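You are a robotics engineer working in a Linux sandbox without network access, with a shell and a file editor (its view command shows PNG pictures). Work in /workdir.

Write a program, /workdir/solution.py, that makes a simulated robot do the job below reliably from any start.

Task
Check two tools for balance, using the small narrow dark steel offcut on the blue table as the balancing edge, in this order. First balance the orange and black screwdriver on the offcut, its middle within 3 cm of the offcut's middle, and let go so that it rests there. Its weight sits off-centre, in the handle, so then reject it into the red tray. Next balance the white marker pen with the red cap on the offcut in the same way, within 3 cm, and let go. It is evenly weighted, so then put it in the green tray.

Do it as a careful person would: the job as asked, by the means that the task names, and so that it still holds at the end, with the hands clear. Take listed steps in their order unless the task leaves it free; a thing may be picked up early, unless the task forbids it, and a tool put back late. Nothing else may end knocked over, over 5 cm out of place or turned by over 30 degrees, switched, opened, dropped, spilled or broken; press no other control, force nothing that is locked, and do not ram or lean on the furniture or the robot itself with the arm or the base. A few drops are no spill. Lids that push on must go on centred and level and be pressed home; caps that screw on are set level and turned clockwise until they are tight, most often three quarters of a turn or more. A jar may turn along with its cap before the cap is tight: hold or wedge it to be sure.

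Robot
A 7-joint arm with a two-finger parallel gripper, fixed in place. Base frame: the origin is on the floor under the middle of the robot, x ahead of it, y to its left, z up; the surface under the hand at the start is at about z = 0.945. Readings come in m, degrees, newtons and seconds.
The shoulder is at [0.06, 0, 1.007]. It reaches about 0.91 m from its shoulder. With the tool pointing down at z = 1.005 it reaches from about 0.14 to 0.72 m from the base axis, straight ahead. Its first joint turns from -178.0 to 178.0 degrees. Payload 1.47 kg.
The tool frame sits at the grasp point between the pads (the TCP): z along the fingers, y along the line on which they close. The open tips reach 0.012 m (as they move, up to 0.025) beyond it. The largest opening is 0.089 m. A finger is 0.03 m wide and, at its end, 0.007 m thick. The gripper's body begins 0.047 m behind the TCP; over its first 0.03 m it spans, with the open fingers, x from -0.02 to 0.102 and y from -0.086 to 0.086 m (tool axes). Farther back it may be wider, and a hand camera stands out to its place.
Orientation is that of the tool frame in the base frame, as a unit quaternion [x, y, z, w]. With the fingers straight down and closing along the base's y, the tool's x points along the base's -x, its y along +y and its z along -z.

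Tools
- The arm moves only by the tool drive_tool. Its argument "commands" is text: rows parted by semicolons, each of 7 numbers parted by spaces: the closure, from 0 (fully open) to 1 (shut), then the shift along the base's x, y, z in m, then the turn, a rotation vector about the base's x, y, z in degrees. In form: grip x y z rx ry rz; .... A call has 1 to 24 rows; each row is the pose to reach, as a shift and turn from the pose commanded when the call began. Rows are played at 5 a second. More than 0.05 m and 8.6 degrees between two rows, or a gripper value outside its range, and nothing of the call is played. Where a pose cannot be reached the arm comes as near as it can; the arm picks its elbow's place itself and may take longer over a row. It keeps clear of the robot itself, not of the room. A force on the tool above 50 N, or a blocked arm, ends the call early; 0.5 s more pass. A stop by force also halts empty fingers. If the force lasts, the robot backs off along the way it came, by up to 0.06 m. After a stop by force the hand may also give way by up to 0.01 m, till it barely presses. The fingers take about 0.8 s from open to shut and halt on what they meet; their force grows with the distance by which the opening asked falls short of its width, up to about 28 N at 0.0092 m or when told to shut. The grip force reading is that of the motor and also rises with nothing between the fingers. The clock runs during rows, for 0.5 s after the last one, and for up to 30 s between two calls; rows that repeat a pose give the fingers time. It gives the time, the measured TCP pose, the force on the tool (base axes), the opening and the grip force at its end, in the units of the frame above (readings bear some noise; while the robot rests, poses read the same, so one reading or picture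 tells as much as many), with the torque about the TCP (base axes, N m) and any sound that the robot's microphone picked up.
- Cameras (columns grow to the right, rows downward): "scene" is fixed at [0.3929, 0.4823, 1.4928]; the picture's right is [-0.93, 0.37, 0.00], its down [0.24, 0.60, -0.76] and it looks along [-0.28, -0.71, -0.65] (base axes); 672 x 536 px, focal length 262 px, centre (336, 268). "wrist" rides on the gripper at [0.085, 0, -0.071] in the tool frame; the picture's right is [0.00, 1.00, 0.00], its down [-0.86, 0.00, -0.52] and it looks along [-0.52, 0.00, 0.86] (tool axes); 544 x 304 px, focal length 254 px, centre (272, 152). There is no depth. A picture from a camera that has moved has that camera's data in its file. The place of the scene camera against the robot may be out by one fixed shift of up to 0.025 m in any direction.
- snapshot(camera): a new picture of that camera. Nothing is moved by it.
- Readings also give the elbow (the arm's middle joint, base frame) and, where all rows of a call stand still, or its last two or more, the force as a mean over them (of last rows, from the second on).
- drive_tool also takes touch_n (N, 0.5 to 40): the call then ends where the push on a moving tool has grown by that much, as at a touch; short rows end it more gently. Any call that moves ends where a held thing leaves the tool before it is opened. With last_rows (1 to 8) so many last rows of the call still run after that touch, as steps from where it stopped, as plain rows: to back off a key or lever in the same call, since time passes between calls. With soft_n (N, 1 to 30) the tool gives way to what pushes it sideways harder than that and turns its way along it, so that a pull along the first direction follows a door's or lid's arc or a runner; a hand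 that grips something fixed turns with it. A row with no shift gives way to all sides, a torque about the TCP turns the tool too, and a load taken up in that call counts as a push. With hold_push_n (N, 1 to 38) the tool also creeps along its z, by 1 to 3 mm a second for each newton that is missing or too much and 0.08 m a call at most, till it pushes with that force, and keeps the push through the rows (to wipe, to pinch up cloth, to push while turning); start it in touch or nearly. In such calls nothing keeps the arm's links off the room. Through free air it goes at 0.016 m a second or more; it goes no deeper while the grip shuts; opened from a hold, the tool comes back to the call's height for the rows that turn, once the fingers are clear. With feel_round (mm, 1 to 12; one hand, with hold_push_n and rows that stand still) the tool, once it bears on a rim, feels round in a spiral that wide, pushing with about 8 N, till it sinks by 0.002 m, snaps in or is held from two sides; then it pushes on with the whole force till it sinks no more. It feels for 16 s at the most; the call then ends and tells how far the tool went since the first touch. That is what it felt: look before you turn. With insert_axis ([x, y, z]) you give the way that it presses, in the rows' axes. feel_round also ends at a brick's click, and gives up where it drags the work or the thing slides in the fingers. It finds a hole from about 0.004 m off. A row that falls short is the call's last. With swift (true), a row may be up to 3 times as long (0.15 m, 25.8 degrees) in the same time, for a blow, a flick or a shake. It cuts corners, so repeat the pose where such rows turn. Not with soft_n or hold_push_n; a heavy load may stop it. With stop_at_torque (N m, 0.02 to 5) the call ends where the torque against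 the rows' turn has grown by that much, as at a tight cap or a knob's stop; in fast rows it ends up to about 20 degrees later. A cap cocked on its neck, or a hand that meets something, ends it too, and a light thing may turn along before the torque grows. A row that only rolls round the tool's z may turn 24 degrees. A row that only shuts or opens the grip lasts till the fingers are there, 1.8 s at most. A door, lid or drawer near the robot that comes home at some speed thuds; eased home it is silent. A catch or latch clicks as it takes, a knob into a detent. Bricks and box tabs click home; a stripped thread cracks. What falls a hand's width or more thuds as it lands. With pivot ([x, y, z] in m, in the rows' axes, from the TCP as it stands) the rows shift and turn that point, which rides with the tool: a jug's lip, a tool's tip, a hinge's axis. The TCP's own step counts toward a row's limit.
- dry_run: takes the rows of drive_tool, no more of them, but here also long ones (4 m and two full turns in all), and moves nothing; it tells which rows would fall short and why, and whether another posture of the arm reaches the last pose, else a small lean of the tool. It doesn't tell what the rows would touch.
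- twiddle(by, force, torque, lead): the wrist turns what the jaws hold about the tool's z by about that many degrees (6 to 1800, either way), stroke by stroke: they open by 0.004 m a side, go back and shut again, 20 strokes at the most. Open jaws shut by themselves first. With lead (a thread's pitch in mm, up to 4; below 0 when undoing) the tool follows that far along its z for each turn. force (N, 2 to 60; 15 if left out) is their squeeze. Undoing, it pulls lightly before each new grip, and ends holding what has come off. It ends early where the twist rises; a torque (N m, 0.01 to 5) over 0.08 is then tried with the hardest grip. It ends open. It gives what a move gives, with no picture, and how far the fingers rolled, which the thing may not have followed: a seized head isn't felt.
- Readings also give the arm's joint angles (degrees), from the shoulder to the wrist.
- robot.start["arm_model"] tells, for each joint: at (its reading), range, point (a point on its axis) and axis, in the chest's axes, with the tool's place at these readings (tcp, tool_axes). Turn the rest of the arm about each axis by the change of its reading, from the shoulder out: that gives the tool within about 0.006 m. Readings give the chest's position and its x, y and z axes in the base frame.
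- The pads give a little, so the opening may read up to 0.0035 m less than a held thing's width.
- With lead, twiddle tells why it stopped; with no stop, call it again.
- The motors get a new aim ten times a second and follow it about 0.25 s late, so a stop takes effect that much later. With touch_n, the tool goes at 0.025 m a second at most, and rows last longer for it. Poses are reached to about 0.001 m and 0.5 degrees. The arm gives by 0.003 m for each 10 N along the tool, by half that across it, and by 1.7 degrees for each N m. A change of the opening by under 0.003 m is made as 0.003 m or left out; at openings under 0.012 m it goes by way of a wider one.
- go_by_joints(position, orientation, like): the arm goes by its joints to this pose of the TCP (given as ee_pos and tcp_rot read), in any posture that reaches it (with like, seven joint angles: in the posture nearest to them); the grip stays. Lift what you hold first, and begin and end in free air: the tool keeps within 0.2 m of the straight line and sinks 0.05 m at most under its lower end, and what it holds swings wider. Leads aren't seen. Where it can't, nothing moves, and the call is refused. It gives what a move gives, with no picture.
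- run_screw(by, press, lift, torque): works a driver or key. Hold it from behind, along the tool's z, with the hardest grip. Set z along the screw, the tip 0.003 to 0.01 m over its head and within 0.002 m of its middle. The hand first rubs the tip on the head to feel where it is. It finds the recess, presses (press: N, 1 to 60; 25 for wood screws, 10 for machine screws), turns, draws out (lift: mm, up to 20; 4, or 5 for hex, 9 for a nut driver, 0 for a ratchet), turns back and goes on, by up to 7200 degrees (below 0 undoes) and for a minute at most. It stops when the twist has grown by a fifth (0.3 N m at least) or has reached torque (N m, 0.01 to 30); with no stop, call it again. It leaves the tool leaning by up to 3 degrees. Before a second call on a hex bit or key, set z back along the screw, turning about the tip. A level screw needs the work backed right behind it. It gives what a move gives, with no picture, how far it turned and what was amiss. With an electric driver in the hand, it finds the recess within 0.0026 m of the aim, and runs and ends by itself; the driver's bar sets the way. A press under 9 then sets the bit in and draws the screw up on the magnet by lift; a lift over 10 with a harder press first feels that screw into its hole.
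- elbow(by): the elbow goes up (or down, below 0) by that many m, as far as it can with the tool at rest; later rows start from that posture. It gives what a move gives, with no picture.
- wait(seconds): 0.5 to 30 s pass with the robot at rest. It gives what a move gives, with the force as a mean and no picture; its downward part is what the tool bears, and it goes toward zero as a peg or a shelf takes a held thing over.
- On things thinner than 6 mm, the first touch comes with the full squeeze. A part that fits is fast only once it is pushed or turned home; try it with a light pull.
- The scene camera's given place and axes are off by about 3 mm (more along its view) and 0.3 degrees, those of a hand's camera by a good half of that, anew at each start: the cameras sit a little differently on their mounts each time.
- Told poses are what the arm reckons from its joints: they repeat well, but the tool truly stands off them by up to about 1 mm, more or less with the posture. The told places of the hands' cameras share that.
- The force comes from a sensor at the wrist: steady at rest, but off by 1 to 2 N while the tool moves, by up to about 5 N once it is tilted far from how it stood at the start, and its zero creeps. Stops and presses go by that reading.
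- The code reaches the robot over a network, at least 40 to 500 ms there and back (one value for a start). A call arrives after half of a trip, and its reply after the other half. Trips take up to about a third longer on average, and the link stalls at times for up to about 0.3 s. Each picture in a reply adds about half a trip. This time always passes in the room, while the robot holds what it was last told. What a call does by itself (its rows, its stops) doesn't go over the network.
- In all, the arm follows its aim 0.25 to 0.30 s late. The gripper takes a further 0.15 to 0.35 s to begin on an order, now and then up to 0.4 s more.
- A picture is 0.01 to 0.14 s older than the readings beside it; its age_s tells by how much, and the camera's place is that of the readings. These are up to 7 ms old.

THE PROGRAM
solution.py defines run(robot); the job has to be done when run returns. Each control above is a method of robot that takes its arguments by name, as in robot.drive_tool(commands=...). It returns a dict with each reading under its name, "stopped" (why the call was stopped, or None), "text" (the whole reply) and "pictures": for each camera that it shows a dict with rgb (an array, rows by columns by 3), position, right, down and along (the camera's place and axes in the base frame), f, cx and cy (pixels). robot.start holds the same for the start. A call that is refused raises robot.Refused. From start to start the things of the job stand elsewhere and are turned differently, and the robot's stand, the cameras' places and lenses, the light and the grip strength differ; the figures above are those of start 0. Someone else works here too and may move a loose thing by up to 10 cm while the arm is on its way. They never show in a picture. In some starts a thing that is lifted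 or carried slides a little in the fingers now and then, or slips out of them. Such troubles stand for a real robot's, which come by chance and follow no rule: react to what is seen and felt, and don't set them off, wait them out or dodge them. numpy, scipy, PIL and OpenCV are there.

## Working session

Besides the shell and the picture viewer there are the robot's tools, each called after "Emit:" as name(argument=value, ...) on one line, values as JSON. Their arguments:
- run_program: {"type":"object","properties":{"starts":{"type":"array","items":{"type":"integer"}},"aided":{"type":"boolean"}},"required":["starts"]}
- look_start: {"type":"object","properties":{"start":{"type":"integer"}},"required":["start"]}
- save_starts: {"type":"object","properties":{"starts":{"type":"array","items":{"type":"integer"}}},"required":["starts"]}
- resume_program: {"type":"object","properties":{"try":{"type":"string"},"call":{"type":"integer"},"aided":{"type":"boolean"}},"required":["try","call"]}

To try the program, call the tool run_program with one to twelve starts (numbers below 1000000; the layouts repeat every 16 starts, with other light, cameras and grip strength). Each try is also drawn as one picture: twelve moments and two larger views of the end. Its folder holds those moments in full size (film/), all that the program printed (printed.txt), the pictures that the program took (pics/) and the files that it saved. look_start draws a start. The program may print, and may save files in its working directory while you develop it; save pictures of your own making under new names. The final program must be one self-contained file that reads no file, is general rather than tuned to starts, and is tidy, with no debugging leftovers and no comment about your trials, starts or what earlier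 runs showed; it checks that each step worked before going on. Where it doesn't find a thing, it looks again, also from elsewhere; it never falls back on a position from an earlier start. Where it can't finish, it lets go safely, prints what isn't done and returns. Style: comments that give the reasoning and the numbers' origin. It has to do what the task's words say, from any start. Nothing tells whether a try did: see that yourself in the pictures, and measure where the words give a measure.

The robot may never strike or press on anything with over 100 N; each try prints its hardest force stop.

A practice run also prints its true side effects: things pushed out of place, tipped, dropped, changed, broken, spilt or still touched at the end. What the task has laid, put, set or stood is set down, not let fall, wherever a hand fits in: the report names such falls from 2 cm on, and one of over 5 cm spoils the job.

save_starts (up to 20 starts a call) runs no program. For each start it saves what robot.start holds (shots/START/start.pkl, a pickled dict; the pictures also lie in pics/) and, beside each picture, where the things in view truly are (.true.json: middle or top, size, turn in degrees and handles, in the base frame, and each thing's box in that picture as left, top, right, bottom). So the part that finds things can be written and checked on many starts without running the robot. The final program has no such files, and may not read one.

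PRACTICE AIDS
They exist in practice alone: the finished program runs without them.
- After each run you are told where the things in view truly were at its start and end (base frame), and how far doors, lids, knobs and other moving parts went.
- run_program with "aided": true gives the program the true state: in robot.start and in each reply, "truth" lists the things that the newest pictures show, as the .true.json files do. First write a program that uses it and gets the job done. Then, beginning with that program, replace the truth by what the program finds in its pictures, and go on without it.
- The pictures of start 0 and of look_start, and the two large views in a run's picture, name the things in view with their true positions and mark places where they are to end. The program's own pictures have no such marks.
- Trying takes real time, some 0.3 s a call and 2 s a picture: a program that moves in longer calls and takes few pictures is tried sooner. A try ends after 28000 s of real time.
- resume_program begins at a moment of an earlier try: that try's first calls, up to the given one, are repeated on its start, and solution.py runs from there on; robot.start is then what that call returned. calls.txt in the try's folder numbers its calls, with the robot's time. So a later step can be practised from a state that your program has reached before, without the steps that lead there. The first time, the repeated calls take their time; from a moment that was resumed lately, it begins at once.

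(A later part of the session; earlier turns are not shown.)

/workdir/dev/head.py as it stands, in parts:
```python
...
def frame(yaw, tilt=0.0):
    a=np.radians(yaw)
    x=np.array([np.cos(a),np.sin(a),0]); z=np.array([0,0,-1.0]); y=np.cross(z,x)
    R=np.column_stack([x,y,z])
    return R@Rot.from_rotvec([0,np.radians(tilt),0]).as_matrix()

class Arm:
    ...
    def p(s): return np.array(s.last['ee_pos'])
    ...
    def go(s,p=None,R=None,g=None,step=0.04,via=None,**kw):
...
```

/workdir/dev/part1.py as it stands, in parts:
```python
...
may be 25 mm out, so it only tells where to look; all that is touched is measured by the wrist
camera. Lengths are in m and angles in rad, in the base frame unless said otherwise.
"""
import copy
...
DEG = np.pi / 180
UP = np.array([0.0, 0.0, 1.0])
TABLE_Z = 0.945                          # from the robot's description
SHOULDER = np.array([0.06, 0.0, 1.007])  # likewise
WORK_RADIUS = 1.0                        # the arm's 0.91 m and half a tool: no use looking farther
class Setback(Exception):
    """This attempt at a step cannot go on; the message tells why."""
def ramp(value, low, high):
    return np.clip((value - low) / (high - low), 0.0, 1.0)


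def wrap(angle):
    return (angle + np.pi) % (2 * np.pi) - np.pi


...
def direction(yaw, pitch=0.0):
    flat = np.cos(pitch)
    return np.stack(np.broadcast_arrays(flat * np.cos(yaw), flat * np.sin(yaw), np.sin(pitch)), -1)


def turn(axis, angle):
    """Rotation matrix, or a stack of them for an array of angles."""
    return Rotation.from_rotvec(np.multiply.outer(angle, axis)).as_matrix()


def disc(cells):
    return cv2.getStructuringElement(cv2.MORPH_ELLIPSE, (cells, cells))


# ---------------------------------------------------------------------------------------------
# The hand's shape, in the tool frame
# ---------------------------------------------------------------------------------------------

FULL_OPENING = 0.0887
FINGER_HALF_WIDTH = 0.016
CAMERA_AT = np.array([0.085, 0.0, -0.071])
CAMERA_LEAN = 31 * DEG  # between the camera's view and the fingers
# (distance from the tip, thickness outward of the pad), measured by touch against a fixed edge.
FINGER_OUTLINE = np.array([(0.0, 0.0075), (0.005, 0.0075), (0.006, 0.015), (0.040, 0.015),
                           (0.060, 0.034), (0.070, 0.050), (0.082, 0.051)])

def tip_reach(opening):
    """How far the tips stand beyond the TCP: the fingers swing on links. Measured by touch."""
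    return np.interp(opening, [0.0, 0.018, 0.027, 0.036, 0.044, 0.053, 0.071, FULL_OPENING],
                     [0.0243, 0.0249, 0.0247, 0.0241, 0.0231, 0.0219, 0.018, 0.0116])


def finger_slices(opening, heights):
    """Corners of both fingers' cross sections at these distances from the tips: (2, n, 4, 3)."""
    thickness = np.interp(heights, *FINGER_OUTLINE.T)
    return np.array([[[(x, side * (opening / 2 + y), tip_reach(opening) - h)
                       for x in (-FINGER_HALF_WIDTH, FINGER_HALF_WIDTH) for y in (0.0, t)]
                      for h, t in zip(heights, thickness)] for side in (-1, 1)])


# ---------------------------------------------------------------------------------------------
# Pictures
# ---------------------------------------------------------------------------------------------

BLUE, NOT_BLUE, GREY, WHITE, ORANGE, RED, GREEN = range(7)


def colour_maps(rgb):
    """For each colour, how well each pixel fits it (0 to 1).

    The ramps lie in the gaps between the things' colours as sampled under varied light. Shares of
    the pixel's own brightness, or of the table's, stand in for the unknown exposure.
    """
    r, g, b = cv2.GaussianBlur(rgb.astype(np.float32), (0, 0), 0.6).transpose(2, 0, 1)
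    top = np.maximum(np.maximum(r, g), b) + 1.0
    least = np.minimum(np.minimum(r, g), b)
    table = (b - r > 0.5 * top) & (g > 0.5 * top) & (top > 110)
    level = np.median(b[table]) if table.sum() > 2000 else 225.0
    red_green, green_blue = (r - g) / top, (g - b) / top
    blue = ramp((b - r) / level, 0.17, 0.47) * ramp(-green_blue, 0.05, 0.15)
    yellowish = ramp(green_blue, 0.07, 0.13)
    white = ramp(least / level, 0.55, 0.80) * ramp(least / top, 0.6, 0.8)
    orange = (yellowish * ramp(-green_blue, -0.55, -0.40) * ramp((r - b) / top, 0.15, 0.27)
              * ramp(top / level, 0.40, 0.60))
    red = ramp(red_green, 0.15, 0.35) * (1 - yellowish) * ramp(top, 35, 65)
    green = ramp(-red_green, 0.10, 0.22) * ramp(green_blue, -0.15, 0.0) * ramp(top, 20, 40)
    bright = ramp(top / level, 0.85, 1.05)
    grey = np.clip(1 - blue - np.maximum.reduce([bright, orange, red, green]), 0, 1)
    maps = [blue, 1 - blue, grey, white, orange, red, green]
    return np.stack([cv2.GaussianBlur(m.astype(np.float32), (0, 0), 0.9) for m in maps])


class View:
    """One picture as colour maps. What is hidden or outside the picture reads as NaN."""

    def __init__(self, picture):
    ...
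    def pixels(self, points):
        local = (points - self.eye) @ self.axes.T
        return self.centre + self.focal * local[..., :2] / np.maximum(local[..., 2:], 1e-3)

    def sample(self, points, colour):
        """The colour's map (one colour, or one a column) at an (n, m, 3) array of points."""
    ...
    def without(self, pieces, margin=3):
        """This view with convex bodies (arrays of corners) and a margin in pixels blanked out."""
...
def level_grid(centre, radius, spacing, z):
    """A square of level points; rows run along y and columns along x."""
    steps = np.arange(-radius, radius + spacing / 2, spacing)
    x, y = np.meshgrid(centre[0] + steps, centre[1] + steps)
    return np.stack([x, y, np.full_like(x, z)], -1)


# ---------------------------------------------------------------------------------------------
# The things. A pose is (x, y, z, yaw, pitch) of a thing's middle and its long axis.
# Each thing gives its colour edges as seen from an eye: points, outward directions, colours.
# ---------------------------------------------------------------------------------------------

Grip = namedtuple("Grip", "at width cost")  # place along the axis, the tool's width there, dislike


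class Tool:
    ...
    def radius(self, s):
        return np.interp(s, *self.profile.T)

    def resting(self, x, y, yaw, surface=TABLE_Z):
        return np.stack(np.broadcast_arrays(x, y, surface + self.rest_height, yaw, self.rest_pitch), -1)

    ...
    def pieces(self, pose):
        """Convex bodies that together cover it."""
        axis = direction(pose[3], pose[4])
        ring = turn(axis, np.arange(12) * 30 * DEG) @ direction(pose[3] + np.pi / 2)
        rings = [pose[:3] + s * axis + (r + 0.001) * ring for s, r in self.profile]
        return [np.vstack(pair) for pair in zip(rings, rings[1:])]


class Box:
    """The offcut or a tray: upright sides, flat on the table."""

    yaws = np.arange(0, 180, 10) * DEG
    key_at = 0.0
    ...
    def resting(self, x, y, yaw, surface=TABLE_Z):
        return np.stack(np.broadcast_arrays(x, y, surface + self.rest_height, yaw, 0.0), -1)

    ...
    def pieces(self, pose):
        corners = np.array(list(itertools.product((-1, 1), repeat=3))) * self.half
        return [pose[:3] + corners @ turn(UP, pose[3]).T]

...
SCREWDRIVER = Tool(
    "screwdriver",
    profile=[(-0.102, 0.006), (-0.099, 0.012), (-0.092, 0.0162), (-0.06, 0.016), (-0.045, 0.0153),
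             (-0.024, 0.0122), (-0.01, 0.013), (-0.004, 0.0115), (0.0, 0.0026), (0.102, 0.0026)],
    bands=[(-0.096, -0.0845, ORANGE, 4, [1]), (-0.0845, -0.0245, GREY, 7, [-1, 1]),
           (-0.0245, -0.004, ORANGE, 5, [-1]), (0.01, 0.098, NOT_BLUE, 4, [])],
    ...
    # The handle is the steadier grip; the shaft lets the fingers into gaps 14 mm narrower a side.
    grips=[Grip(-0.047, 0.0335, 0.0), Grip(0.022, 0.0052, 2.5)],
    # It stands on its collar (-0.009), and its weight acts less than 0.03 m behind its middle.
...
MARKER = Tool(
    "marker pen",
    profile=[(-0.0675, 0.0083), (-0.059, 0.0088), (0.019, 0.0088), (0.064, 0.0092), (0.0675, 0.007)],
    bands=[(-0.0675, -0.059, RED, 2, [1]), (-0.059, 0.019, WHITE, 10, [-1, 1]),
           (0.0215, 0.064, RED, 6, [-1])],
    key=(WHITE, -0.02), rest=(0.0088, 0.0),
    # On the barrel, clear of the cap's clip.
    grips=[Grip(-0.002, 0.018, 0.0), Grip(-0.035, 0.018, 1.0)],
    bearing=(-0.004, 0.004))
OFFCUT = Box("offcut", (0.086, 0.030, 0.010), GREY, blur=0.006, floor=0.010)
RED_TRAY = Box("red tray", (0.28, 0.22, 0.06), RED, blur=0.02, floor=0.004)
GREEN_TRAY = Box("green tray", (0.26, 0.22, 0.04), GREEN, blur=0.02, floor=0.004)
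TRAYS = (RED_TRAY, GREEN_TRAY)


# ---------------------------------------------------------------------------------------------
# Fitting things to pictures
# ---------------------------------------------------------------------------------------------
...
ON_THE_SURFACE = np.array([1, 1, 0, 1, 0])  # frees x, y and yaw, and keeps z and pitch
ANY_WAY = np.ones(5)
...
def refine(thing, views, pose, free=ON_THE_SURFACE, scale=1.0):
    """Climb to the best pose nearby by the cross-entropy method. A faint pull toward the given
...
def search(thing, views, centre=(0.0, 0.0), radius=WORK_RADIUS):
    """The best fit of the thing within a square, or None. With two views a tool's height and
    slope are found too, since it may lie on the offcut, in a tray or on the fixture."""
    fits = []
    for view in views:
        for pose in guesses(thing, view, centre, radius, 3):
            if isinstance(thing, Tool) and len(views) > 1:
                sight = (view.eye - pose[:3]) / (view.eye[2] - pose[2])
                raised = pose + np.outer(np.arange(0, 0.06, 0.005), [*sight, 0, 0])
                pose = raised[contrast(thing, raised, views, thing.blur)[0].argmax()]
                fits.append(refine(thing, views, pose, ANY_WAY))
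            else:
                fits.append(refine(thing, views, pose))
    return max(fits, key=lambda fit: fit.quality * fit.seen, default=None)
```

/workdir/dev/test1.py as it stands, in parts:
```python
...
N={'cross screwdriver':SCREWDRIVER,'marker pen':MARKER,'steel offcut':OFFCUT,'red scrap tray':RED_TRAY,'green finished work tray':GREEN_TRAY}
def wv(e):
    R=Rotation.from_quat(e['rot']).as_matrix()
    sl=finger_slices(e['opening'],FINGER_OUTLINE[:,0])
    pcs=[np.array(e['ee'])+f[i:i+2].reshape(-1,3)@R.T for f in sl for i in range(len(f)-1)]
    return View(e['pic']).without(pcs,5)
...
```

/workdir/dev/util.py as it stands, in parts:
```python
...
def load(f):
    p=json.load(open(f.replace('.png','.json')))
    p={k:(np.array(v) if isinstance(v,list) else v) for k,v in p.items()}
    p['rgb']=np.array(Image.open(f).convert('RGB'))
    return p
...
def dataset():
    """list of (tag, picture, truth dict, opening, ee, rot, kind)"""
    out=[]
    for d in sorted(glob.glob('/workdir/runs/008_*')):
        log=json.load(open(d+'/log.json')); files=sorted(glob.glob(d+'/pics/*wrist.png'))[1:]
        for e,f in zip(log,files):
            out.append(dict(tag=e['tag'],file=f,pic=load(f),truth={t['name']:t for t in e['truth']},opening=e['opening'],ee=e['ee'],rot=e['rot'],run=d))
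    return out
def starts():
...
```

```bash
cd /workdir; cat dev/test1.py; echo ------; cat dev/util.py; echo ------; cat dev/head.py; echo -----; cat solution.py; ls runs
```

```text
import sys,time; sys.path.insert(0,'/workdir/dev')
from util import *
from part1 import *
N={'cross screwdriver':SCREWDRIVER,'marker pen':MARKER,'steel offcut':OFFCUT,'red scrap tray':RED_TRAY,'green finished work tray':GREEN_TRAY}
def wv(e):
    R=Rotation.from_quat(e['rot']).as_matrix()
    sl=finger_slices(e['opening'],FINGER_OUTLINE[:,0])
    pcs=[np.array(e['ee'])+f[i:i+2].reshape(-1,3)@R.T for f in sl for i in range(len(f)-1)]
    return View(e['pic']).without(pcs,5)
def err(th,f,t):
    d=f.pose[:3]-t['centre']; y=t['yaw']*DEG
    dy=wrap(f.pose[3]-y) if isinstance(th,Tool) else wrap(2*(f.pose[3]-y))/2
    return [d@direction(y)*1e3,d@direction(y+np.pi/2)*1e3,(f.pose[2]-TABLE_Z)*1e3,dy/DEG,f.pose[4]/DEG,f.quality,f.seen]
if __name__=='__main__':
    np.set_printoptions(precision=2,suppress=True,linewidth=150)
    D=dataset()
    for name,th in N.items():
        E=[];t0=time.time()
        for run in sorted({e['run'] for e in D}):
            es=[e for e in D if e['run']==run and e['tag']==name]
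            f=search(th,[wv(e) for e in es],es[-1]['truth'][name]['centre'],0.25)
            E.append(err(th,f,es[-1]['truth'][name]))
        E=np.array(E); print(name,'%.1fs'%((time.time()-t0)/len(E)),'\n mean',E.mean(0),'\n std ',E.std(0),'\n min ',E.min(0),'\n max ',E.max(0))
    for name,th in N.items():
        out=[];t0=time.time()
        for s in starts():
            f=search(th,[View(s['start']['pictures']['scene'])])
            out.append('%d:%s'%(s['n'],'none' if f is None else '%.0f/%.2f'%(1e3*np.linalg.norm(f.pose[:2]-s['truth'][name]['centre'][:2]),f.quality*f.seen)))
        print(name,'%.1fs'%((time.time()-t0)/len(out)),' '.join(out))
------
import json, numpy as np, cv2
from PIL import Image
def load(f):
    p=json.load(open(f.replace('.png','.json')))
    p={k:(np.array(v) if isinstance(v,list) else v) for k,v in p.items()}
    p['rgb']=np.array(Image.open(f).convert('RGB'))
    return p
def proj(p,X):
    d=X-p['position']; z=d@p['along']
    return p['cx']+p['f']*(d@p['right'])/z, p['cy']+p['f']*(d@p['down'])/z
def rect(p,c,yaw,L,W,res):
    a=np.radians(yaw); u=np.array([np.cos(a),np.sin(a),0]); v=np.array([np.sin(a),-np.cos(a),0])
    s=np.arange(-L/2,L/2,res)+res/2; t=np.arange(-W/2,W/2,res)+res/2
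    X=np.array(c)+s[None,:,None]*u+t[:,None,None]*v
    x,y=proj(p,X)
    return cv2.remap(p['rgb'],(x-.5).astype('f4'),(y-.5).astype('f4'),cv2.INTER_CUBIC)
import glob,os,pickle
def dataset():
    """list of (tag, picture, truth dict, opening, ee, rot, kind)"""
    out=[]
    for d in sorted(glob.glob('/workdir/runs/008_*')):
        log=json.load(open(d+'/log.json')); files=sorted(glob.glob(d+'/pics/*wrist.png'))[1:]
        for e,f in zip(log,files):
            out.append(dict(tag=e['tag'],file=f,pic=load(f),truth={t['name']:t for t in e['truth']},opening=e['opening'],ee=e['ee'],rot=e['rot'],run=d))
    return out
def starts():
    out=[]
    for d in sorted(glob.glob('/workdir/shots/*'),key=lambda s:int(s.split('/')[-1])):
        if not os.path.exists(d+'/start.pkl'): continue
        s=pickle.load(open(d+'/start.pkl','rb'))
        T={}
        for c in ['wrist','scene']:
            for t in json.load(open(f'{d}/pics/000_{c}.true.json'))['things']: T[t['name']]=t
        out.append(dict(n=int(d.split('/')[-1]),start=s,truth=T))
    return out
------
import numpy as np, time
from scipy.spatial.transform import Rotation as Rot

def frame(yaw, tilt=0.0):
    a=np.radians(yaw)
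    x=np.array([np.cos(a),np.sin(a),0]); z=np.array([0,0,-1.0]); y=np.cross(z,x)
    R=np.column_stack([x,y,z])
    return R@Rot.from_rotvec([0,np.radians(tilt),0]).as_matrix()

class Arm:
    def __init__(s,robot):
        s.r=robot; s.last=robot.start; s.g=0.0
    @property
    def p(s): return np.array(s.last['ee_pos'])
    @property
    def R(s): return Rot.from_quat(s.last['tcp_rot']).as_matrix()
    def go(s,p=None,R=None,g=None,step=0.04,via=None,**kw):
        p=s.p if p is None else np.array(p); R=s.R if R is None else R
        if g is not None: s.g=g
        d=p-s.p; w=Rot.from_matrix(R@s.R.T).as_rotvec(degrees=True)
        n=int(max(1,np.ceil(np.linalg.norm(d)/step),np.ceil(np.linalg.norm(w)/8)))
        rows=['%.4f %.5f %.5f %.5f %.3f %.3f %.3f'%(s.g,*(d*i/n),*(w*i/n)) for i in range(1,n+1)]
        s.last=s.r.drive_tool(commands='; '.join(rows),**kw)
        
        return s.last

-----
import numpy as np, time
from scipy.spatial.transform import Rotation as Rot

def frame(yaw, tilt=0.0):
    a=np.radians(yaw)
    x=np.array([np.cos(a),np.sin(a),0]); z=np.array([0,0,-1.0]); y=np.cross(z,x)
    R=np.column_stack([x,y,z])
    return R@Rot.from_rotvec([0,np.radians(tilt),0]).as_matrix()

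class Arm:
    def __init__(s,robot):
        s.r=robot; s.last=robot.start; s.g=0.0
    @property
    def p(s): return np.array(s.last['ee_pos'])
    @property
    def R(s): return Rot.from_quat(s.last['tcp_rot']).as_matrix()
    def go(s,p=None,R=None,g=None,step=0.04,via=None,**kw):
        p=s.p if p is None else np.array(p); R=s.R if R is None else R
        if g is not None: s.g=g
        d=p-s.p; w=Rot.from_matrix(R@s.R.T).as_rotvec(degrees=True)
        n=int(max(1,np.ceil(np.linalg.norm(d)/step),np.ceil(np.linalg.norm(w)/8)))
        rows=['%.4f %.5f %.5f %.5f %.3f %.3f %.3f'%(s.g,*(d*i/n),*(w*i/n)) for i in range(1,n+1)]
        s.last=s.r.drive_tool(commands='; '.join(rows),**kw)
        
        return s.last

import json
def run(robot):
    a=Arm(robot)
    T={t['name']:t for t in robot.start['truth']}
    log=[]
    def snap(tag):
        r=robot.snapshot(camera='wrist')
        for t in r['truth']: T[t['name']]=t
        log.append(dict(tag=tag,truth=r['truth'],pos=list(r['pictures']['wrist']['position']),opening=a.last['opening'],ee=a.last['ee_pos'],rot=a.last['tcp_rot']))
    first=True
    for name,dist in [('green finished work tray',0.33),('red scrap tray',0.35),('steel offcut',0.22),('marker pen',0.22),('cross screwdriver',0.22)]:
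        if name not in T: continue
        c=np.array(T[name]['centre']); az=np.degrees(np.arctan2(c[1],c[0]-0.06)); r=np.hypot(c[0]-0.06,c[1])
        R=frame(az,31*np.clip((r-0.3)/0.25,0,1))
        v=R@np.array([-0.40,0,0.917])
        for side in ([0] if 'tray' in name else [-0.05,0.05]):
            p=c-dist*v-R@np.array([0.085,side,-0.071])
            if first:
                q=robot.go_by_joints(position=p.tolist(),orientation=Rot.from_matrix(R).as_quat().tolist(),like=[az,0,0,90,0,70,0]); a.last=q; first=False
                print(q['t'],q['joint angles'],q['ee_pos'],p)
            else:
                a.go(p,R); print(name,a.last['joint angles'],np.round(a.p-p,3),a.last['stopped'])
            snap(name)
    json.dump(log,open('log.json','w'))
002_start0
003_start0
004_start0
005_start0
006_start0
007_start0
008_start10
008_start13
008_start14
008_start15
008_start17
008_start27
008_start28
008_start3
008_start34
008_start4
008_start5
008_start8
```

View /workdir/start0/pics/000_scene.png

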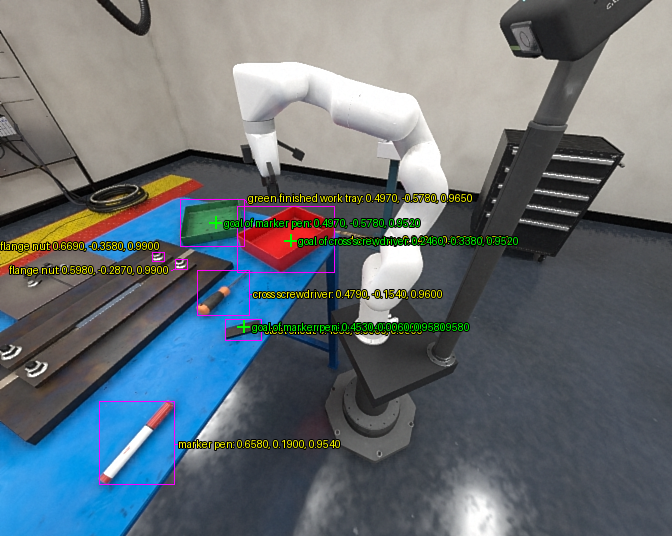

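```bash
cd /workdir; python3 - <<'E'
import sys; sys.path.insert(0,'dev')
from util import *
for s in starts():
    T=s['truth']
    print(s['n'], 'ee',np.round(s['start']['ee_pos'],2))
    for k,t in T.items():
        c=t.get('centre') or t.get('top')
        print('   %-28s %s yaw %s size %s'%(k,np.round(c,3),t.get('yaw'),t.get('size')))
    if s['n']>=3: break
E
ls shots; ls runs/008_start10 runs/008_start10/pics; nproc
```

```text
0 ee [ 0.29 -0.26  1.19]
   cross screwdriver            [ 0.479 -0.154  0.96 ] yaw -135.0 size [0.204, 0.034, 0.031]
   steel offcut                 [0.453 0.006 0.95 ] yaw -2.0 size [0.086, 0.03, 0.01]
   red scrap tray               [ 0.246 -0.338  0.975] yaw 29.0 size [0.28, 0.22, 0.06]
   marker pen                   [0.658 0.19  0.954] yaw -135.0 size [0.135, 0.02, 0.018]
   green finished work tray     [ 0.497 -0.578  0.965] yaw -92.0 size [0.26, 0.22, 0.04]
   flange nut                   [ 0.669 -0.358  0.99 ] yaw -135.0 size [0.029, 0.034, 0.015]
1 ee [ 0.4  -0.08  1.16]
   cross screwdriver            [0.706 0.095 0.96 ] yaw -135.0 size [0.204, 0.034, 0.031]
   steel offcut                 [ 0.388 -0.078  0.95 ] yaw 100.0 size [0.086, 0.03, 0.01]
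   red scrap tray               [ 0.214 -0.302  0.975] yaw 33.0 size [0.28, 0.22, 0.06]
   marker pen                   [0.625 0.116 0.954] yaw -135.0 size [0.135, 0.02, 0.018]
   green finished work tray     [ 0.451 -0.492  0.965] yaw -39.0 size [0.26, 0.22, 0.04]
   flange nut                   [ 0.669 -0.358  0.99 ] yaw -135.0 size [0.029, 0.034, 0.015]
   clamp bar                    [ 0.731 -0.154  0.978] yaw -135.0 size [0.425, 0.07, 0.01]
   steel coupon                 [ 0.74  -0.163  0.971] yaw -135.0 size [0.17, 0.075, 0.003]
   steel clamping fixture       [ 0.767 -0.189  0.976] yaw -135.0 size [0.55, 0.344, 0.062]
2 ee [ 0.39 -0.27  1.16]
   cross screwdriver            [0.747 0.182 0.96 ] yaw -135.0 size [0.204, 0.034, 0.031]
   steel offcut                 [ 0.469 -0.182  0.95 ] yaw 0.0 size [0.086, 0.03, 0.01]
   red scrap tray               [ 0.278 -0.315  0.975] yaw -36.0 size [0.28, 0.22, 0.06]
   marker pen                   [0.59  0.055 0.954] yaw -135.0 size [0.135, 0.02, 0.018]
   green finished work tray     [ 0.535 -0.539  0.965] yaw -33.0 size [0.26, 0.22, 0.04]
   flange nut                   [ 0.74  -0.358  0.99 ] yaw -135.0 size [0.029, 0.034, 0.015]
3 ee [ 0.26 -0.25  1.17]
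   cross screwdriver            [ 0.584 -0.151  0.96 ] yaw -135.0 size [0.204, 0.034, 0.031]
   steel offcut                 [0.636 0.027 0.95 ] yaw -7.0 size [0.086, 0.03, 0.01]
   red scrap tray               [ 0.269 -0.339  0.975] yaw -135.0 size [0.28, 0.22, 0.06]
   marker pen                   [ 0.466 -0.101  0.954] yaw -135.0 size [0.135, 0.02, 0.018]
   green finished work tray     [ 0.504 -0.585  0.965] yaw -107.0 size [0.26, 0.22, 0.04]
   flange nut                   [ 0.634 -0.322  0.99 ] yaw -135.0 size [0.029, 0.034, 0.015]
0
1
10
11
12
13
14
15
16
17
18
19
2
3
4
5
7
8
9
runs/008_start10:
calls.txt
film
film.png
log.json
pics
printed.txt
solution.py

runs/008_start10/pics:
000_scene.json
000_scene.png
000_wrist.json
000_wrist.png
002_wrist.json
002_wrist.png
005_wrist.json
005_wrist.png
007_wrist.json
007_wrist.png
009_wrist.json
009_wrist.png
012_wrist.json
012_wrist.png
014_wrist.json
014_wrist.png
016_wrist.json
016_wrist.png
019_wrist.json
019_wrist.png
2
```

```bash
cd /workdir; cat > dev/layouts.py <<'E'
import sys; sys.path.insert(0,'/workdir/dev')
from util import *
S=[s for s in starts() if s['n']<16]
tiles=[]
for s in S:
    im=np.full((400,330,3),255,np.uint8)
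    def P(p): return (int(30+ (p[0])*280), int(130-p[1]*280))
    for k,t in s['truth'].items():
        c=np.array(t['centre']); a=np.radians(t['yaw']); L,W=t['size'][:2]
        u=np.array([np.cos(a),np.sin(a),0]); v=np.array([-np.sin(a),np.cos(a),0])
        pts=np.array([P(c+i*L/2*u+j*W/2*v) for i,j in [(1,1),(1,-1),(-1,-1),(-1,1)]])
        col={'cross screwdriver':(255,128,0),'steel offcut':(0,0,0),'red scrap tray':(255,0,0),'marker pen':(200,0,200),'green finished work tray':(0,150,0)}.get(k,(128,128,128))
        cv2.polylines(im,[pts],True,col,1)
        if 'screwd' in k or 'marker' in k: cv2.circle(im,P(c+L/2*u),2,col,-1)
    cv2.circle(im,P([0,0]),5,(0,0,255),-1); cv2.circle(im,P([0,0]),int(.72*280),(200,200,255),1)
    cv2.putText(im,str(s['n']),(5,20),0,.7,(0,0,0),2)
    tiles.append(im)
while len(tiles)%5: tiles.append(tiles[0]*0)
Image.fromarray(np.vstack([np.hstack(tiles[i:i+5]) for i in range(0,len(tiles),5)])).save('/workdir/pics/layouts.png')
E
python3 dev/layouts.py
```

```text
(no output)
```

View /workdir/pics/layouts.png

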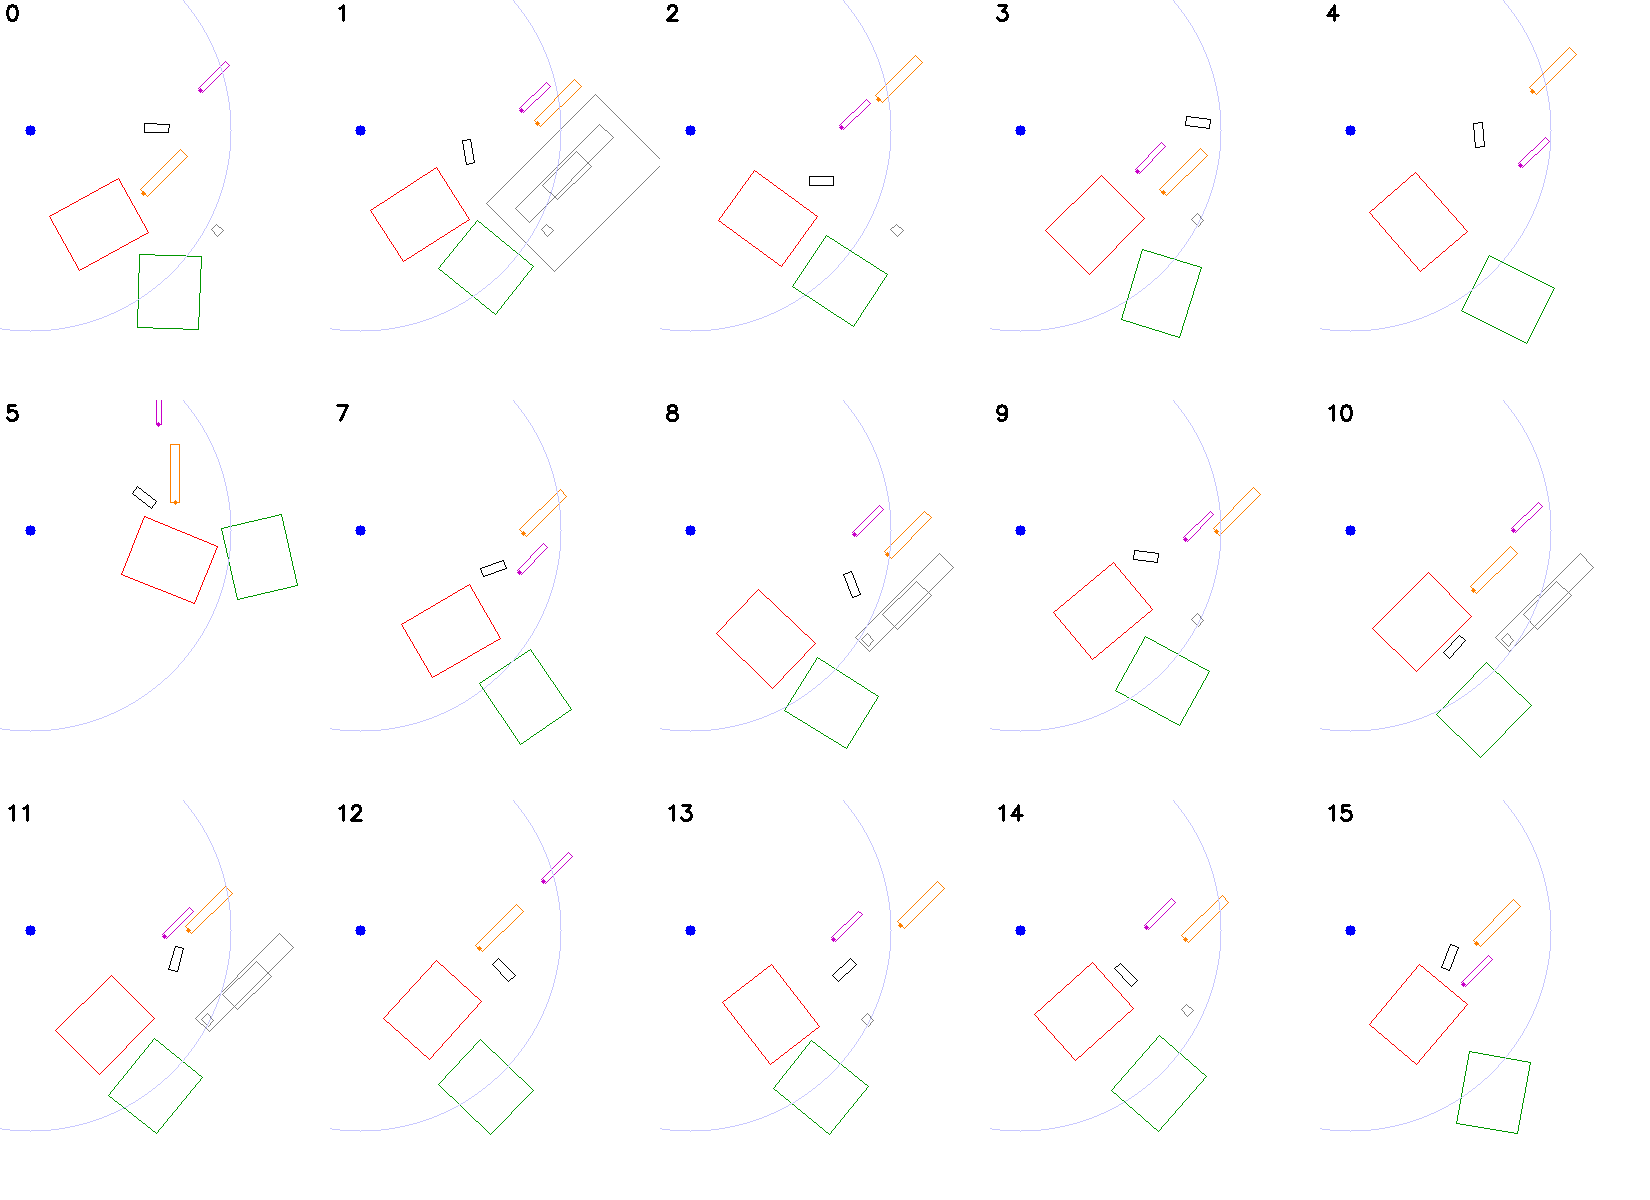

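```bash
cd /workdir; python3 - <<'E'
s=open('dev/part1.py').read()
def rep(a,b):
    global s
    assert s.count(a)==1,(a,s.count(a))
    s=s.replace(a,b)
rep('''def disc(cells):
    return cv2.getStructuringElement(cv2.MORPH_ELLIPSE, (cells, cells))
''','''def disc(cells):
    return cv2.getStructuringElement(cv2.MORPH_ELLIPSE, (cells, cells))


def apart(a, b):
    """Level distance between points or poses."""
    return np.linalg.norm(a[..., :2] - b[..., :2], axis=-1)


def prism_distance(level, above):
    """Distance from an upright body (below zero within), from that to its outline and its top."""
    return np.hypot(np.maximum(level, 0), np.maximum(above, 0)) + np.minimum(np.maximum(level, above), 0)
''')
rep('''Grip = namedtuple("Grip", "at width cost")  # place along the axis, the tool's width there, dislike
''','''# The place along the axis, the tool's width there, how far the tips go below the axis, dislike.
Grip = namedtuple("Grip", "at width sink cost")
''')
rep('''        return [np.vstack(pair) for pair in zip(rings, rings[1:])]
''','''        return [np.vstack(pair) for pair in zip(rings, rings[1:])]

    def distance(self, pose, points):
        axis = direction(pose[3], pose[4])
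        s = np.clip((points - pose[:3]) @ axis, *self.profile[[0, -1], 0])
        return np.linalg.norm(points - pose[:3] - s[..., None] * axis, axis=-1) - self.radius(s)
''')
rep('''    grips=[Grip(-0.047, 0.0335, 0.0), Grip(0.022, 0.0052, 2.5)],''','''    grips=[Grip(-0.047, 0.0335, 0.011, 0.0), Grip(-0.072, 0.0335, 0.012, 1.0),
           Grip(0.022, 0.0052, 0.007, 2.5)],''')
rep('''    grips=[Grip(-0.002, 0.018, 0.0), Grip(-0.035, 0.018, 1.0)],''','''    grips=[Grip(-0.002, 0.018, 0.006, 0.0), Grip(-0.035, 0.018, 0.006, 1.0)],''')
rep('''TRAYS = (RED_TRAY, GREEN_TRAY)
''','''TRAYS = (RED_TRAY, GREEN_TRAY)
TRAY_WALL = 0.004
# Each is blanked out before the next is sought: the screwdriver's grip looks like the offcut.
THINGS = (SCREWDRIVER, MARKER, RED_TRAY, GREEN_TRAY, OFFCUT)
''')
rep('''    """The best fit of the thing within a square, or None. With two views a tool's height and
    slope are found too, since it may lie on the offcut, in a tray or on the fixture."""''','''    """Fits of the thing within a square, the best first. With two views a tool's height and
    slope are found too, since it may lie on the offcut, in a tray or on the fixture."""''')
rep('''    return max(fits, key=lambda fit: fit.quality * fit.seen, default=None)''','''    return sorted(fits, key=lambda fit: -fit.quality * fit.seen)''')
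open('dev/part1.py','w').write(s)
E
cat > dev/test2.py <<'E'
# false positives: search each thing in looks where the true one is masked out; and table hull
import sys,time; sys.path.insert(0,'/workdir/dev')
from test1 import *
D=dataset()
def tpose(th,t): return th.resting(*t['centre'][:2],t['yaw']*DEG)
for name,th in N.items():
    out=[]
    for run in sorted({e['run'] for e in D}):
        for tag in ['steel offcut','marker pen','cross screwdriver']:
            es=[e for e in D if e['run']==run and e['tag']==tag]
            T={}
            for e in D:
                if e['run']==run: T.update(e['truth'])
                if e is es[-1]: break
            vs=[wv(e) for e in es]
            for n2,t2 in N.items():
                if n2 in T and THINGS.index(t2)<=THINGS.index(th):
                    vs=[v.without(t2.pieces(tpose(t2,T[n2])),4) for v in vs]
            f=search(th,vs,T[tag]['centre'],0.25)
            if f: out.append((f[0].quality*f[0].seen,f[0].quality,f[0].seen,run[-7:],tag))
    out.sort(reverse=True)
    print(name,[('%.2f %.2f %.2f %s %s'%o) for o in out[:5]])
E
time python3 dev/test2.py
```

```text
cross screwdriver ['0.15 0.15 0.96 start13 cross screwdriver', '0.14 0.15 0.93 start10 steel offcut', '0.13 0.15 0.82 start17 cross screwdriver', '0.11 0.19 0.57 _start5 cross screwdriver', '0.10 0.17 0.57 _start4 cross screwdriver']
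marker pen ['0.20 0.20 1.00 start14 steel offcut', '0.15 0.15 1.00 _start5 steel offcut', '0.15 0.17 0.90 start15 marker pen', '0.15 0.15 1.00 start28 cross screwdriver', '0.14 0.15 0.98 start27 marker pen']
steel offcut ['0.44 0.44 1.00 start10 steel offcut', '0.44 0.44 1.00 start17 marker pen', '0.39 0.39 1.00 start13 marker pen', '0.39 0.44 0.89 start15 cross screwdriver', '0.38 0.38 1.00 _start8 marker pen']
red scrap tray []
green finished work tray []
real	0m22.514s
user	0m20.816s
sys	0m1.857s
```

```bash
cd /workdir; cat > dev/test3.py <<'E'
import sys,time; sys.path.insert(0,'/workdir/dev')
from test1 import *
tiles=[]
for s in starts():
    if s['n']>16: continue
    v=View(s['start']['pictures']['scene'])
    g=level_grid((0.3,0),1.2,0.008,TABLE_Z)
    blue=(v.sample(g,BLUE)>0.5).astype('u1')
    er=cv2.erode(blue,disc(7))
    hull=np.zeros_like(blue); cv2.fillConvexPoly(hull,cv2.convexHull(cv2.findNonZero(er)),1)
    p=s['start']['pictures']['scene']; px=v.pixels(g)-1
    im=cv2.remap(np.asarray(p['rgb']),px[...,0].astype('f4'),px[...,1].astype('f4'),cv2.INTER_LINEAR)
    im[er>0]=(im[er>0]*0.5+np.array([0,127,127])).astype('u1')
    cv2.drawContours(im,cv2.findContours(hull,cv2.RETR_EXTERNAL,cv2.CHAIN_APPROX_SIMPLE)[0],-1,(255,255,0),1)
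    tiles.append(im[::-1][20:280,70:])
Image.fromarray(np.vstack([np.hstack(tiles[i:i+4]) for i in range(0,16,4)])).save('/workdir/pics/hull.png')
E
python3 dev/test3.py
```

```text
(no output)
```

View /workdir/pics/hull.png

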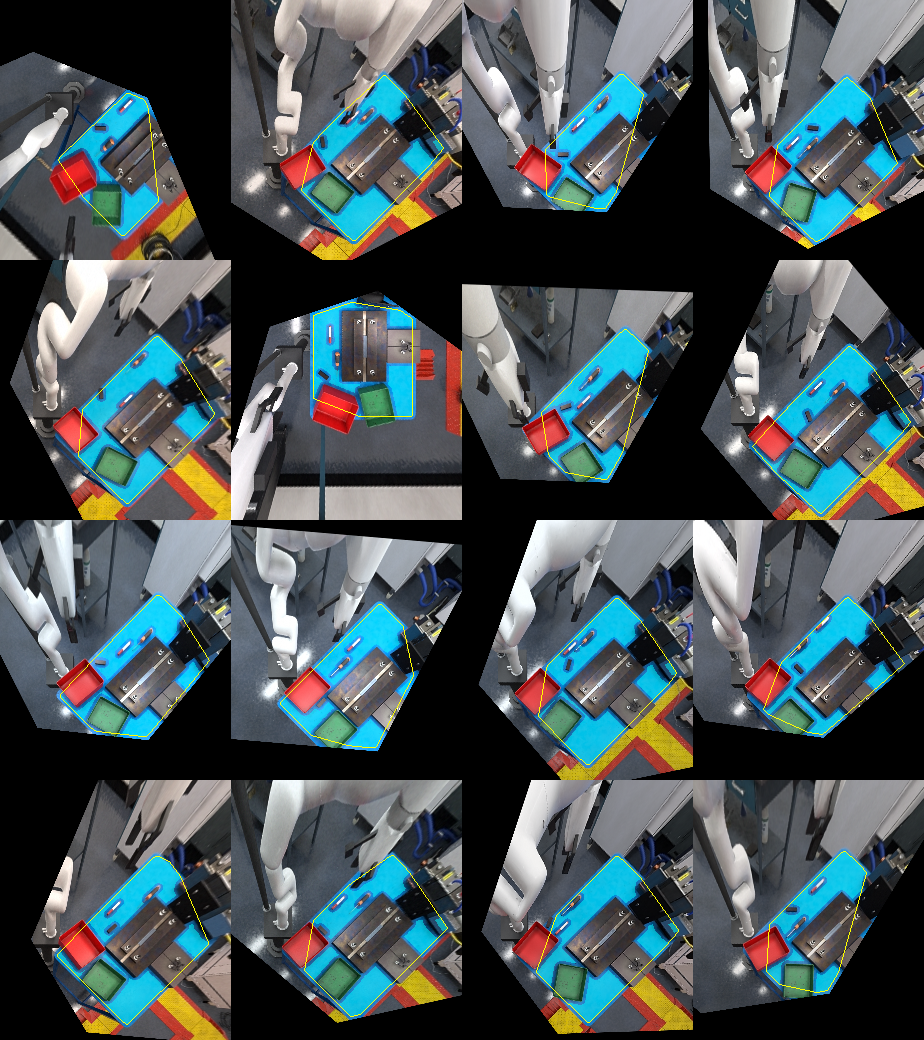

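```bash
cd /workdir; python3 - <<'E'
s=open('dev/part1.py').read()
def rep(a,b):
    global s
    assert s.count(a)==1,(a,s.count(a))
    s=s.replace(a,b)
rep('''                     for h, t in zip(heights, thickness)] for side in (-1, 1)])
''','''                     for h, t in zip(heights, thickness)] for side in (-1, 1)])


def hand_points(opening):
    """Points on those faces of the hand that can meet something on the table."""
    slices = finger_slices(opening, np.union1d(FINGER_OUTLINE[:, 0], [0.015, 0.025, 0.05]))
    outer = np.linspace(slices[:, :, 1], slices[:, :, 3], 5).reshape(-1, 3)
    # The lower edges of the housing behind the fingers and of the camera, measured by touch.
    body = [(x, y, z) for x, z in ((-0.056, -0.082), (-0.056, -0.12), (0.11, -0.066))
            for y in np.linspace(-0.045, 0.045, 5)]
    return np.vstack([slices[:, 0].reshape(-1, 3), outer, body])


def hand_axes(pose):
    """The tool frame for a pose of the hand. Its long axis is x, toward the camera's side, so a
    pitch lifts the camera and points the fingers ahead. The fingers always close level."""
    x = direction(pose[..., 3], pose[..., 4])
    y = direction(pose[..., 3] - np.pi / 2)
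    return np.stack([x, y, np.cross(x, y)], -1)


def azimuth(pose):
    return np.arctan2(pose[..., 1] - SHOULDER[1], pose[..., 0] - SHOULDER[0])


def twist(pose):
    """The hand's yaw against the arm's direction, which is about what the last joint turns."""
    return wrap(pose[..., 3] - azimuth(pose))


def stretch(pose):
    """How far the wrist is from the shoulder. By the arm's model it lies 0.247 m behind the TCP
    and 0.076 m off the fingers' line, on whichever side the arm likes."""
    z = hand_axes(pose)[..., 2]
    to_shoulder = SHOULDER - pose[..., :3] + 0.247 * z
    along = (to_shoulder * z).sum(-1)
    return np.hypot(along, np.linalg.norm(to_shoulder - along[..., None] * z, axis=-1) - 0.076)
''')
rep('''# ---------------------------------------------------------------------------------------------
# The hand's shape, in the tool frame
# ---------------------------------------------------------------------------------------------
''','''# ---------------------------------------------------------------------------------------------
# The hand's shape, in the tool frame, and the arm's reach
# ---------------------------------------------------------------------------------------------
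''')
rep('''CAMERA_LEAN = 31 * DEG  # between the camera's view and the fingers
''','''CAMERA_LEAN = 31 * DEG  # between the camera's view and the fingers
MAX_STRETCH = 0.622     # the arm is straight at 0.633
MAX_TWIST = 135 * DEG   # the last joint turns 175 degrees, and the elbow's swing takes up the rest
''')
rep('''camera. Lengths are in m and angles in rad, in the base frame unless said otherwise.
''','''camera. Lengths are in m and angles in rad, in the base frame unless said otherwise. A pose, of a
thing or of the hand, is (x, y, z, yaw, pitch): its middle (the TCP) and the way of its long axis.
''')
rep('''# The things. A pose is (x, y, z, yaw, pitch) of a thing's middle and its long axis.
# Each thing gives its colour edges as seen from an eye: points, outward directions, colours.
''','''# The things. Each gives its colour edges as seen from an eye: points, outward directions, colours.
''')
rep('''def prism_distance(''','''def raised(pose, by):
    return pose + np.array([0.0, 0.0, by, 0.0, 0.0])


def prism_distance(''')
open('dev/part1.py','w').write(s)
E
cat > dev/part2.py <<'E'


# ---------------------------------------------------------------------------------------------
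# What is known of the table
# ---------------------------------------------------------------------------------------------

LOOK_RADIUS = 0.22  # round the point looked at: a thing moved by 0.1 m and half a screwdriver
CELL = 0.002        # of the map from above


def convincing(thing, fit):
    """Whether a fit is the thing itself. Look-alikes reach a quality of 0.2, but the fixture's
    edge 0.45 as the offcut; the offcut at the table's edge, the faintest true one, gives 0.6."""
    return fit.quality > (0.52 if thing is OFFCUT else 0.4) and fit.seen > 0.35


class Table:
    """The things as last measured by the wrist camera, and a map of whatever else is in the way."""

    def __init__(self, scene):
        self.poses = {}
        self.cells = level_grid((0.0, 0.0), WORK_RADIUS + LOOK_RADIUS, CELL, TABLE_Z)
        self.cluttered = np.zeros(self.cells.shape[:2], bool)
        self.clutter_distance = np.ones(self.cells.shape[:2])
        # The floor is not blue either, so clutter only counts within the table's outline. That
        # is drawn in by 0.05 m in all, since the scene camera's error grows by its slanting view.
        blue = cv2.erode((scene.sample(self.cells, BLUE) > 0.5).astype(np.uint8), np.ones((21, 21)))
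        outline = np.zeros_like(blue) if blue.any() else np.ones_like(blue)
        if blue.any():
            cv2.fillConvexPoly(outline, cv2.convexHull(cv2.findNonZero(blue)), 1)
        self.on_table = cv2.erode(outline, disc(29)) > 0

    def update(self, views, centre, held):
        """Take in views of the place round a point; return the things that they show."""
        found, rest = set(), views
        for thing in THINGS:
            if thing is not held and self.track(thing, rest, centre):
                found.add(thing)
            if thing in self.poses:
                rest = [view.without(thing.pieces(self.poses[thing])) for view in rest]
        # Glare and the far side of tall things move from view to view, so a cell that is blue in
        # any view is free. Specks under 10 mm are stains.
        near = apart(self.cells, centre) < LOOK_RADIUS
        blue = np.array([view.sample(self.cells, BLUE) for view in views])
        other = np.any([view.sample(self.cells, BLUE) < 0.5 for view in rest], 0) & ~(blue >= 0.5).any(0)
        self.cluttered = np.where(near & np.isfinite(blue).any(0), other, self.cluttered)
        solid = cv2.morphologyEx((self.cluttered & self.on_table).astype(np.uint8), cv2.MORPH_OPEN, disc(5))
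        outside, inside = (cv2.distanceTransform(m, cv2.DIST_L2, 5) for m in (1 - solid, solid))
        self.clutter_distance = CELL * np.minimum(outside - inside, 500)
        return found

    def track(self, thing, views, centre):
        """Follow a thing from its last pose, of which a part in sight will do, or find it anew."""
        new = [fit for fit in search(thing, views, centre, LOOK_RADIUS) if convincing(thing, fit)]
        if thing in self.poses:
            free = ANY_WAY if isinstance(thing, Tool) else ON_THE_SURFACE
            old = refine(thing, views, self.poses[thing], free)
            outdone = new and new[0].quality * new[0].seen > old.quality * old.seen + 0.05
            if old.quality > 0.45 and old.seen > 0.2 and not outdone:
                self.poses[thing] = old.pose
                return True
            if old.quality < 0.3 and old.seen > 0.4:
                del self.poses[thing]  # its place is in sight, and empty
        if new:
            self.poses[thing] = new[0].pose
        return bool(new)

    def ground(self, tool):
        """The box under the tool's bearing (None for the bare table), and its surface's height."""
        pose = self.poses[tool]
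        bearing = pose[:3] + np.mean(tool.bearing) * direction(pose[3])
        for box in (OFFCUT, *TRAYS):
            if box in self.poses and box.outside(self.poses[box], bearing) < 0:
                return box, box.surface
        return None, TABLE_Z

    def flat_pose(self, tool):
        """The tool's pose with the exact height of its ground, or None if it doesn't lie flat on
        that. Heights are seen to 4 mm; with one end off the offcut a tool slopes by 7 degrees."""
        pose = self.poses[tool]
        flat = tool.resting(*pose[[0, 1, 3]], self.ground(tool)[1])
        return flat if abs(pose[2] - flat[2]) < 0.007 and abs(pose[4] - flat[4]) < 4 * DEG else None

    def clearance(self, points, tool, site):
        """Distance of points from the nearest obstacle, about a tool that lies at the site.
        What is no higher than the tool's underside is ground, not an obstacle."""
        column, row = np.moveaxis(np.round((points - self.cells[0, 0])[..., :2] / CELL), -1, 0)
        last = len(self.cells) - 1
        clutter = self.clutter_distance[row.clip(0, last).astype(int), column.clip(0, last).astype(int)]
        # Clutter is taken to be like the fixture: a 25 mm plate with studs well in from its edge.
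        prisms = [(clutter, TABLE_Z + 0.026), (clutter + 0.06, TABLE_Z + 0.065)]
        distances = []
        for thing, pose in self.poses.items():
            if isinstance(thing, Box):
                level = thing.outside(pose, points)
                within = thing in TRAYS and thing.outside(pose, site[:3]) < 0
                prisms.append((-level - TRAY_WALL if within else level, thing.top))
            elif thing is not tool:
                distances.append(thing.distance(pose, points))
        underside = site[2] - tool.rest_height
        distances += [prism_distance(level, points[..., 2] - top)
                      for level, top in prisms if top > underside + 0.005]
        return np.min(distances, 0, initial=1.0) if distances else np.ones(points.shape[:-1])


# ---------------------------------------------------------------------------------------------
# Planning. Costs are scaled so that 1 is a slight drawback and 10 is about a graze.
# ---------------------------------------------------------------------------------------------

TRAVEL_Z = TABLE_Z + 0.12  # the tips and a held tool then pass 25 mm over tray rims and studs
HOVER = 0.03               # over a pick or a set-down, for a last look
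LEANS = np.array([0, 12, 24, 32, 40, 48]) * DEG  # each 10 degrees gain up to 0.04 m of reach
SLACKS = {0.018: 0.0, 0.012: 0.5, 0.007: 2.0}    # opening beyond the tool's width: its cost
BALANCE_LIMIT = 0.024      # level; with the tool's middle 18 mm higher this makes the task's 0.03


class Hold(namedtuple("Hold", "tool grip sign lean middle")):
    """How a tool sits in the hand. sign is 1 with its tip on the camera's side, else -1; lean is
    the hand's pitch against it; middle is its middle in the tool frame."""

    @classmethod
    def planned(cls, tool, grip, sign, lean):
        # The pad's lowest corner goes below the axis by the grip's sink. The stretch of the axis
        # that then crosses the pad is centred on the grip's place.
        width = min(2 * FINGER_HALF_WIDTH, grip.sink / max(np.sin(lean), 1e-6))
        depth = tip_reach(grip.width) - grip.sink / np.cos(lean) + width / 2 * np.tan(lean)
        contact = np.array([width / 2 - FINGER_HALF_WIDTH, 0.0, depth])
        return cls(tool, grip, sign, lean, contact - grip.at * sign * direction(0.0, lean))

    def hand_pose(self, tool_pose):
        hand = tool_pose * [1, 1, 1, 1, self.sign] + [0, 0, 0, np.arccos(self.sign), self.lean]
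        hand[..., :3] -= hand_axes(hand) @ self.middle
        return hand

    def tool_pose(self, hand):
        middle = hand[:3] + hand_axes(hand) @ self.middle
        return np.array([*middle, hand[3] + np.arccos(self.sign), self.sign * (hand[4] - self.lean)])

    def refitted(self, hand, tool_pose):
        """The hold for a tool seen at this pose; the pads keep it in the hand's middle plane."""
        middle = (tool_pose[:3] - hand[:3]) @ hand_axes(hand) * [1, 0, 1]
        return self._replace(lean=hand[4] - self.sign * tool_pose[4], middle=middle)

    def tool_points(self):
        """Points along both flanks and the underside of the tool, in the tool frame."""
        s = np.linspace(*self.tool.profile[[0, -1], 0], 25)[:, None]
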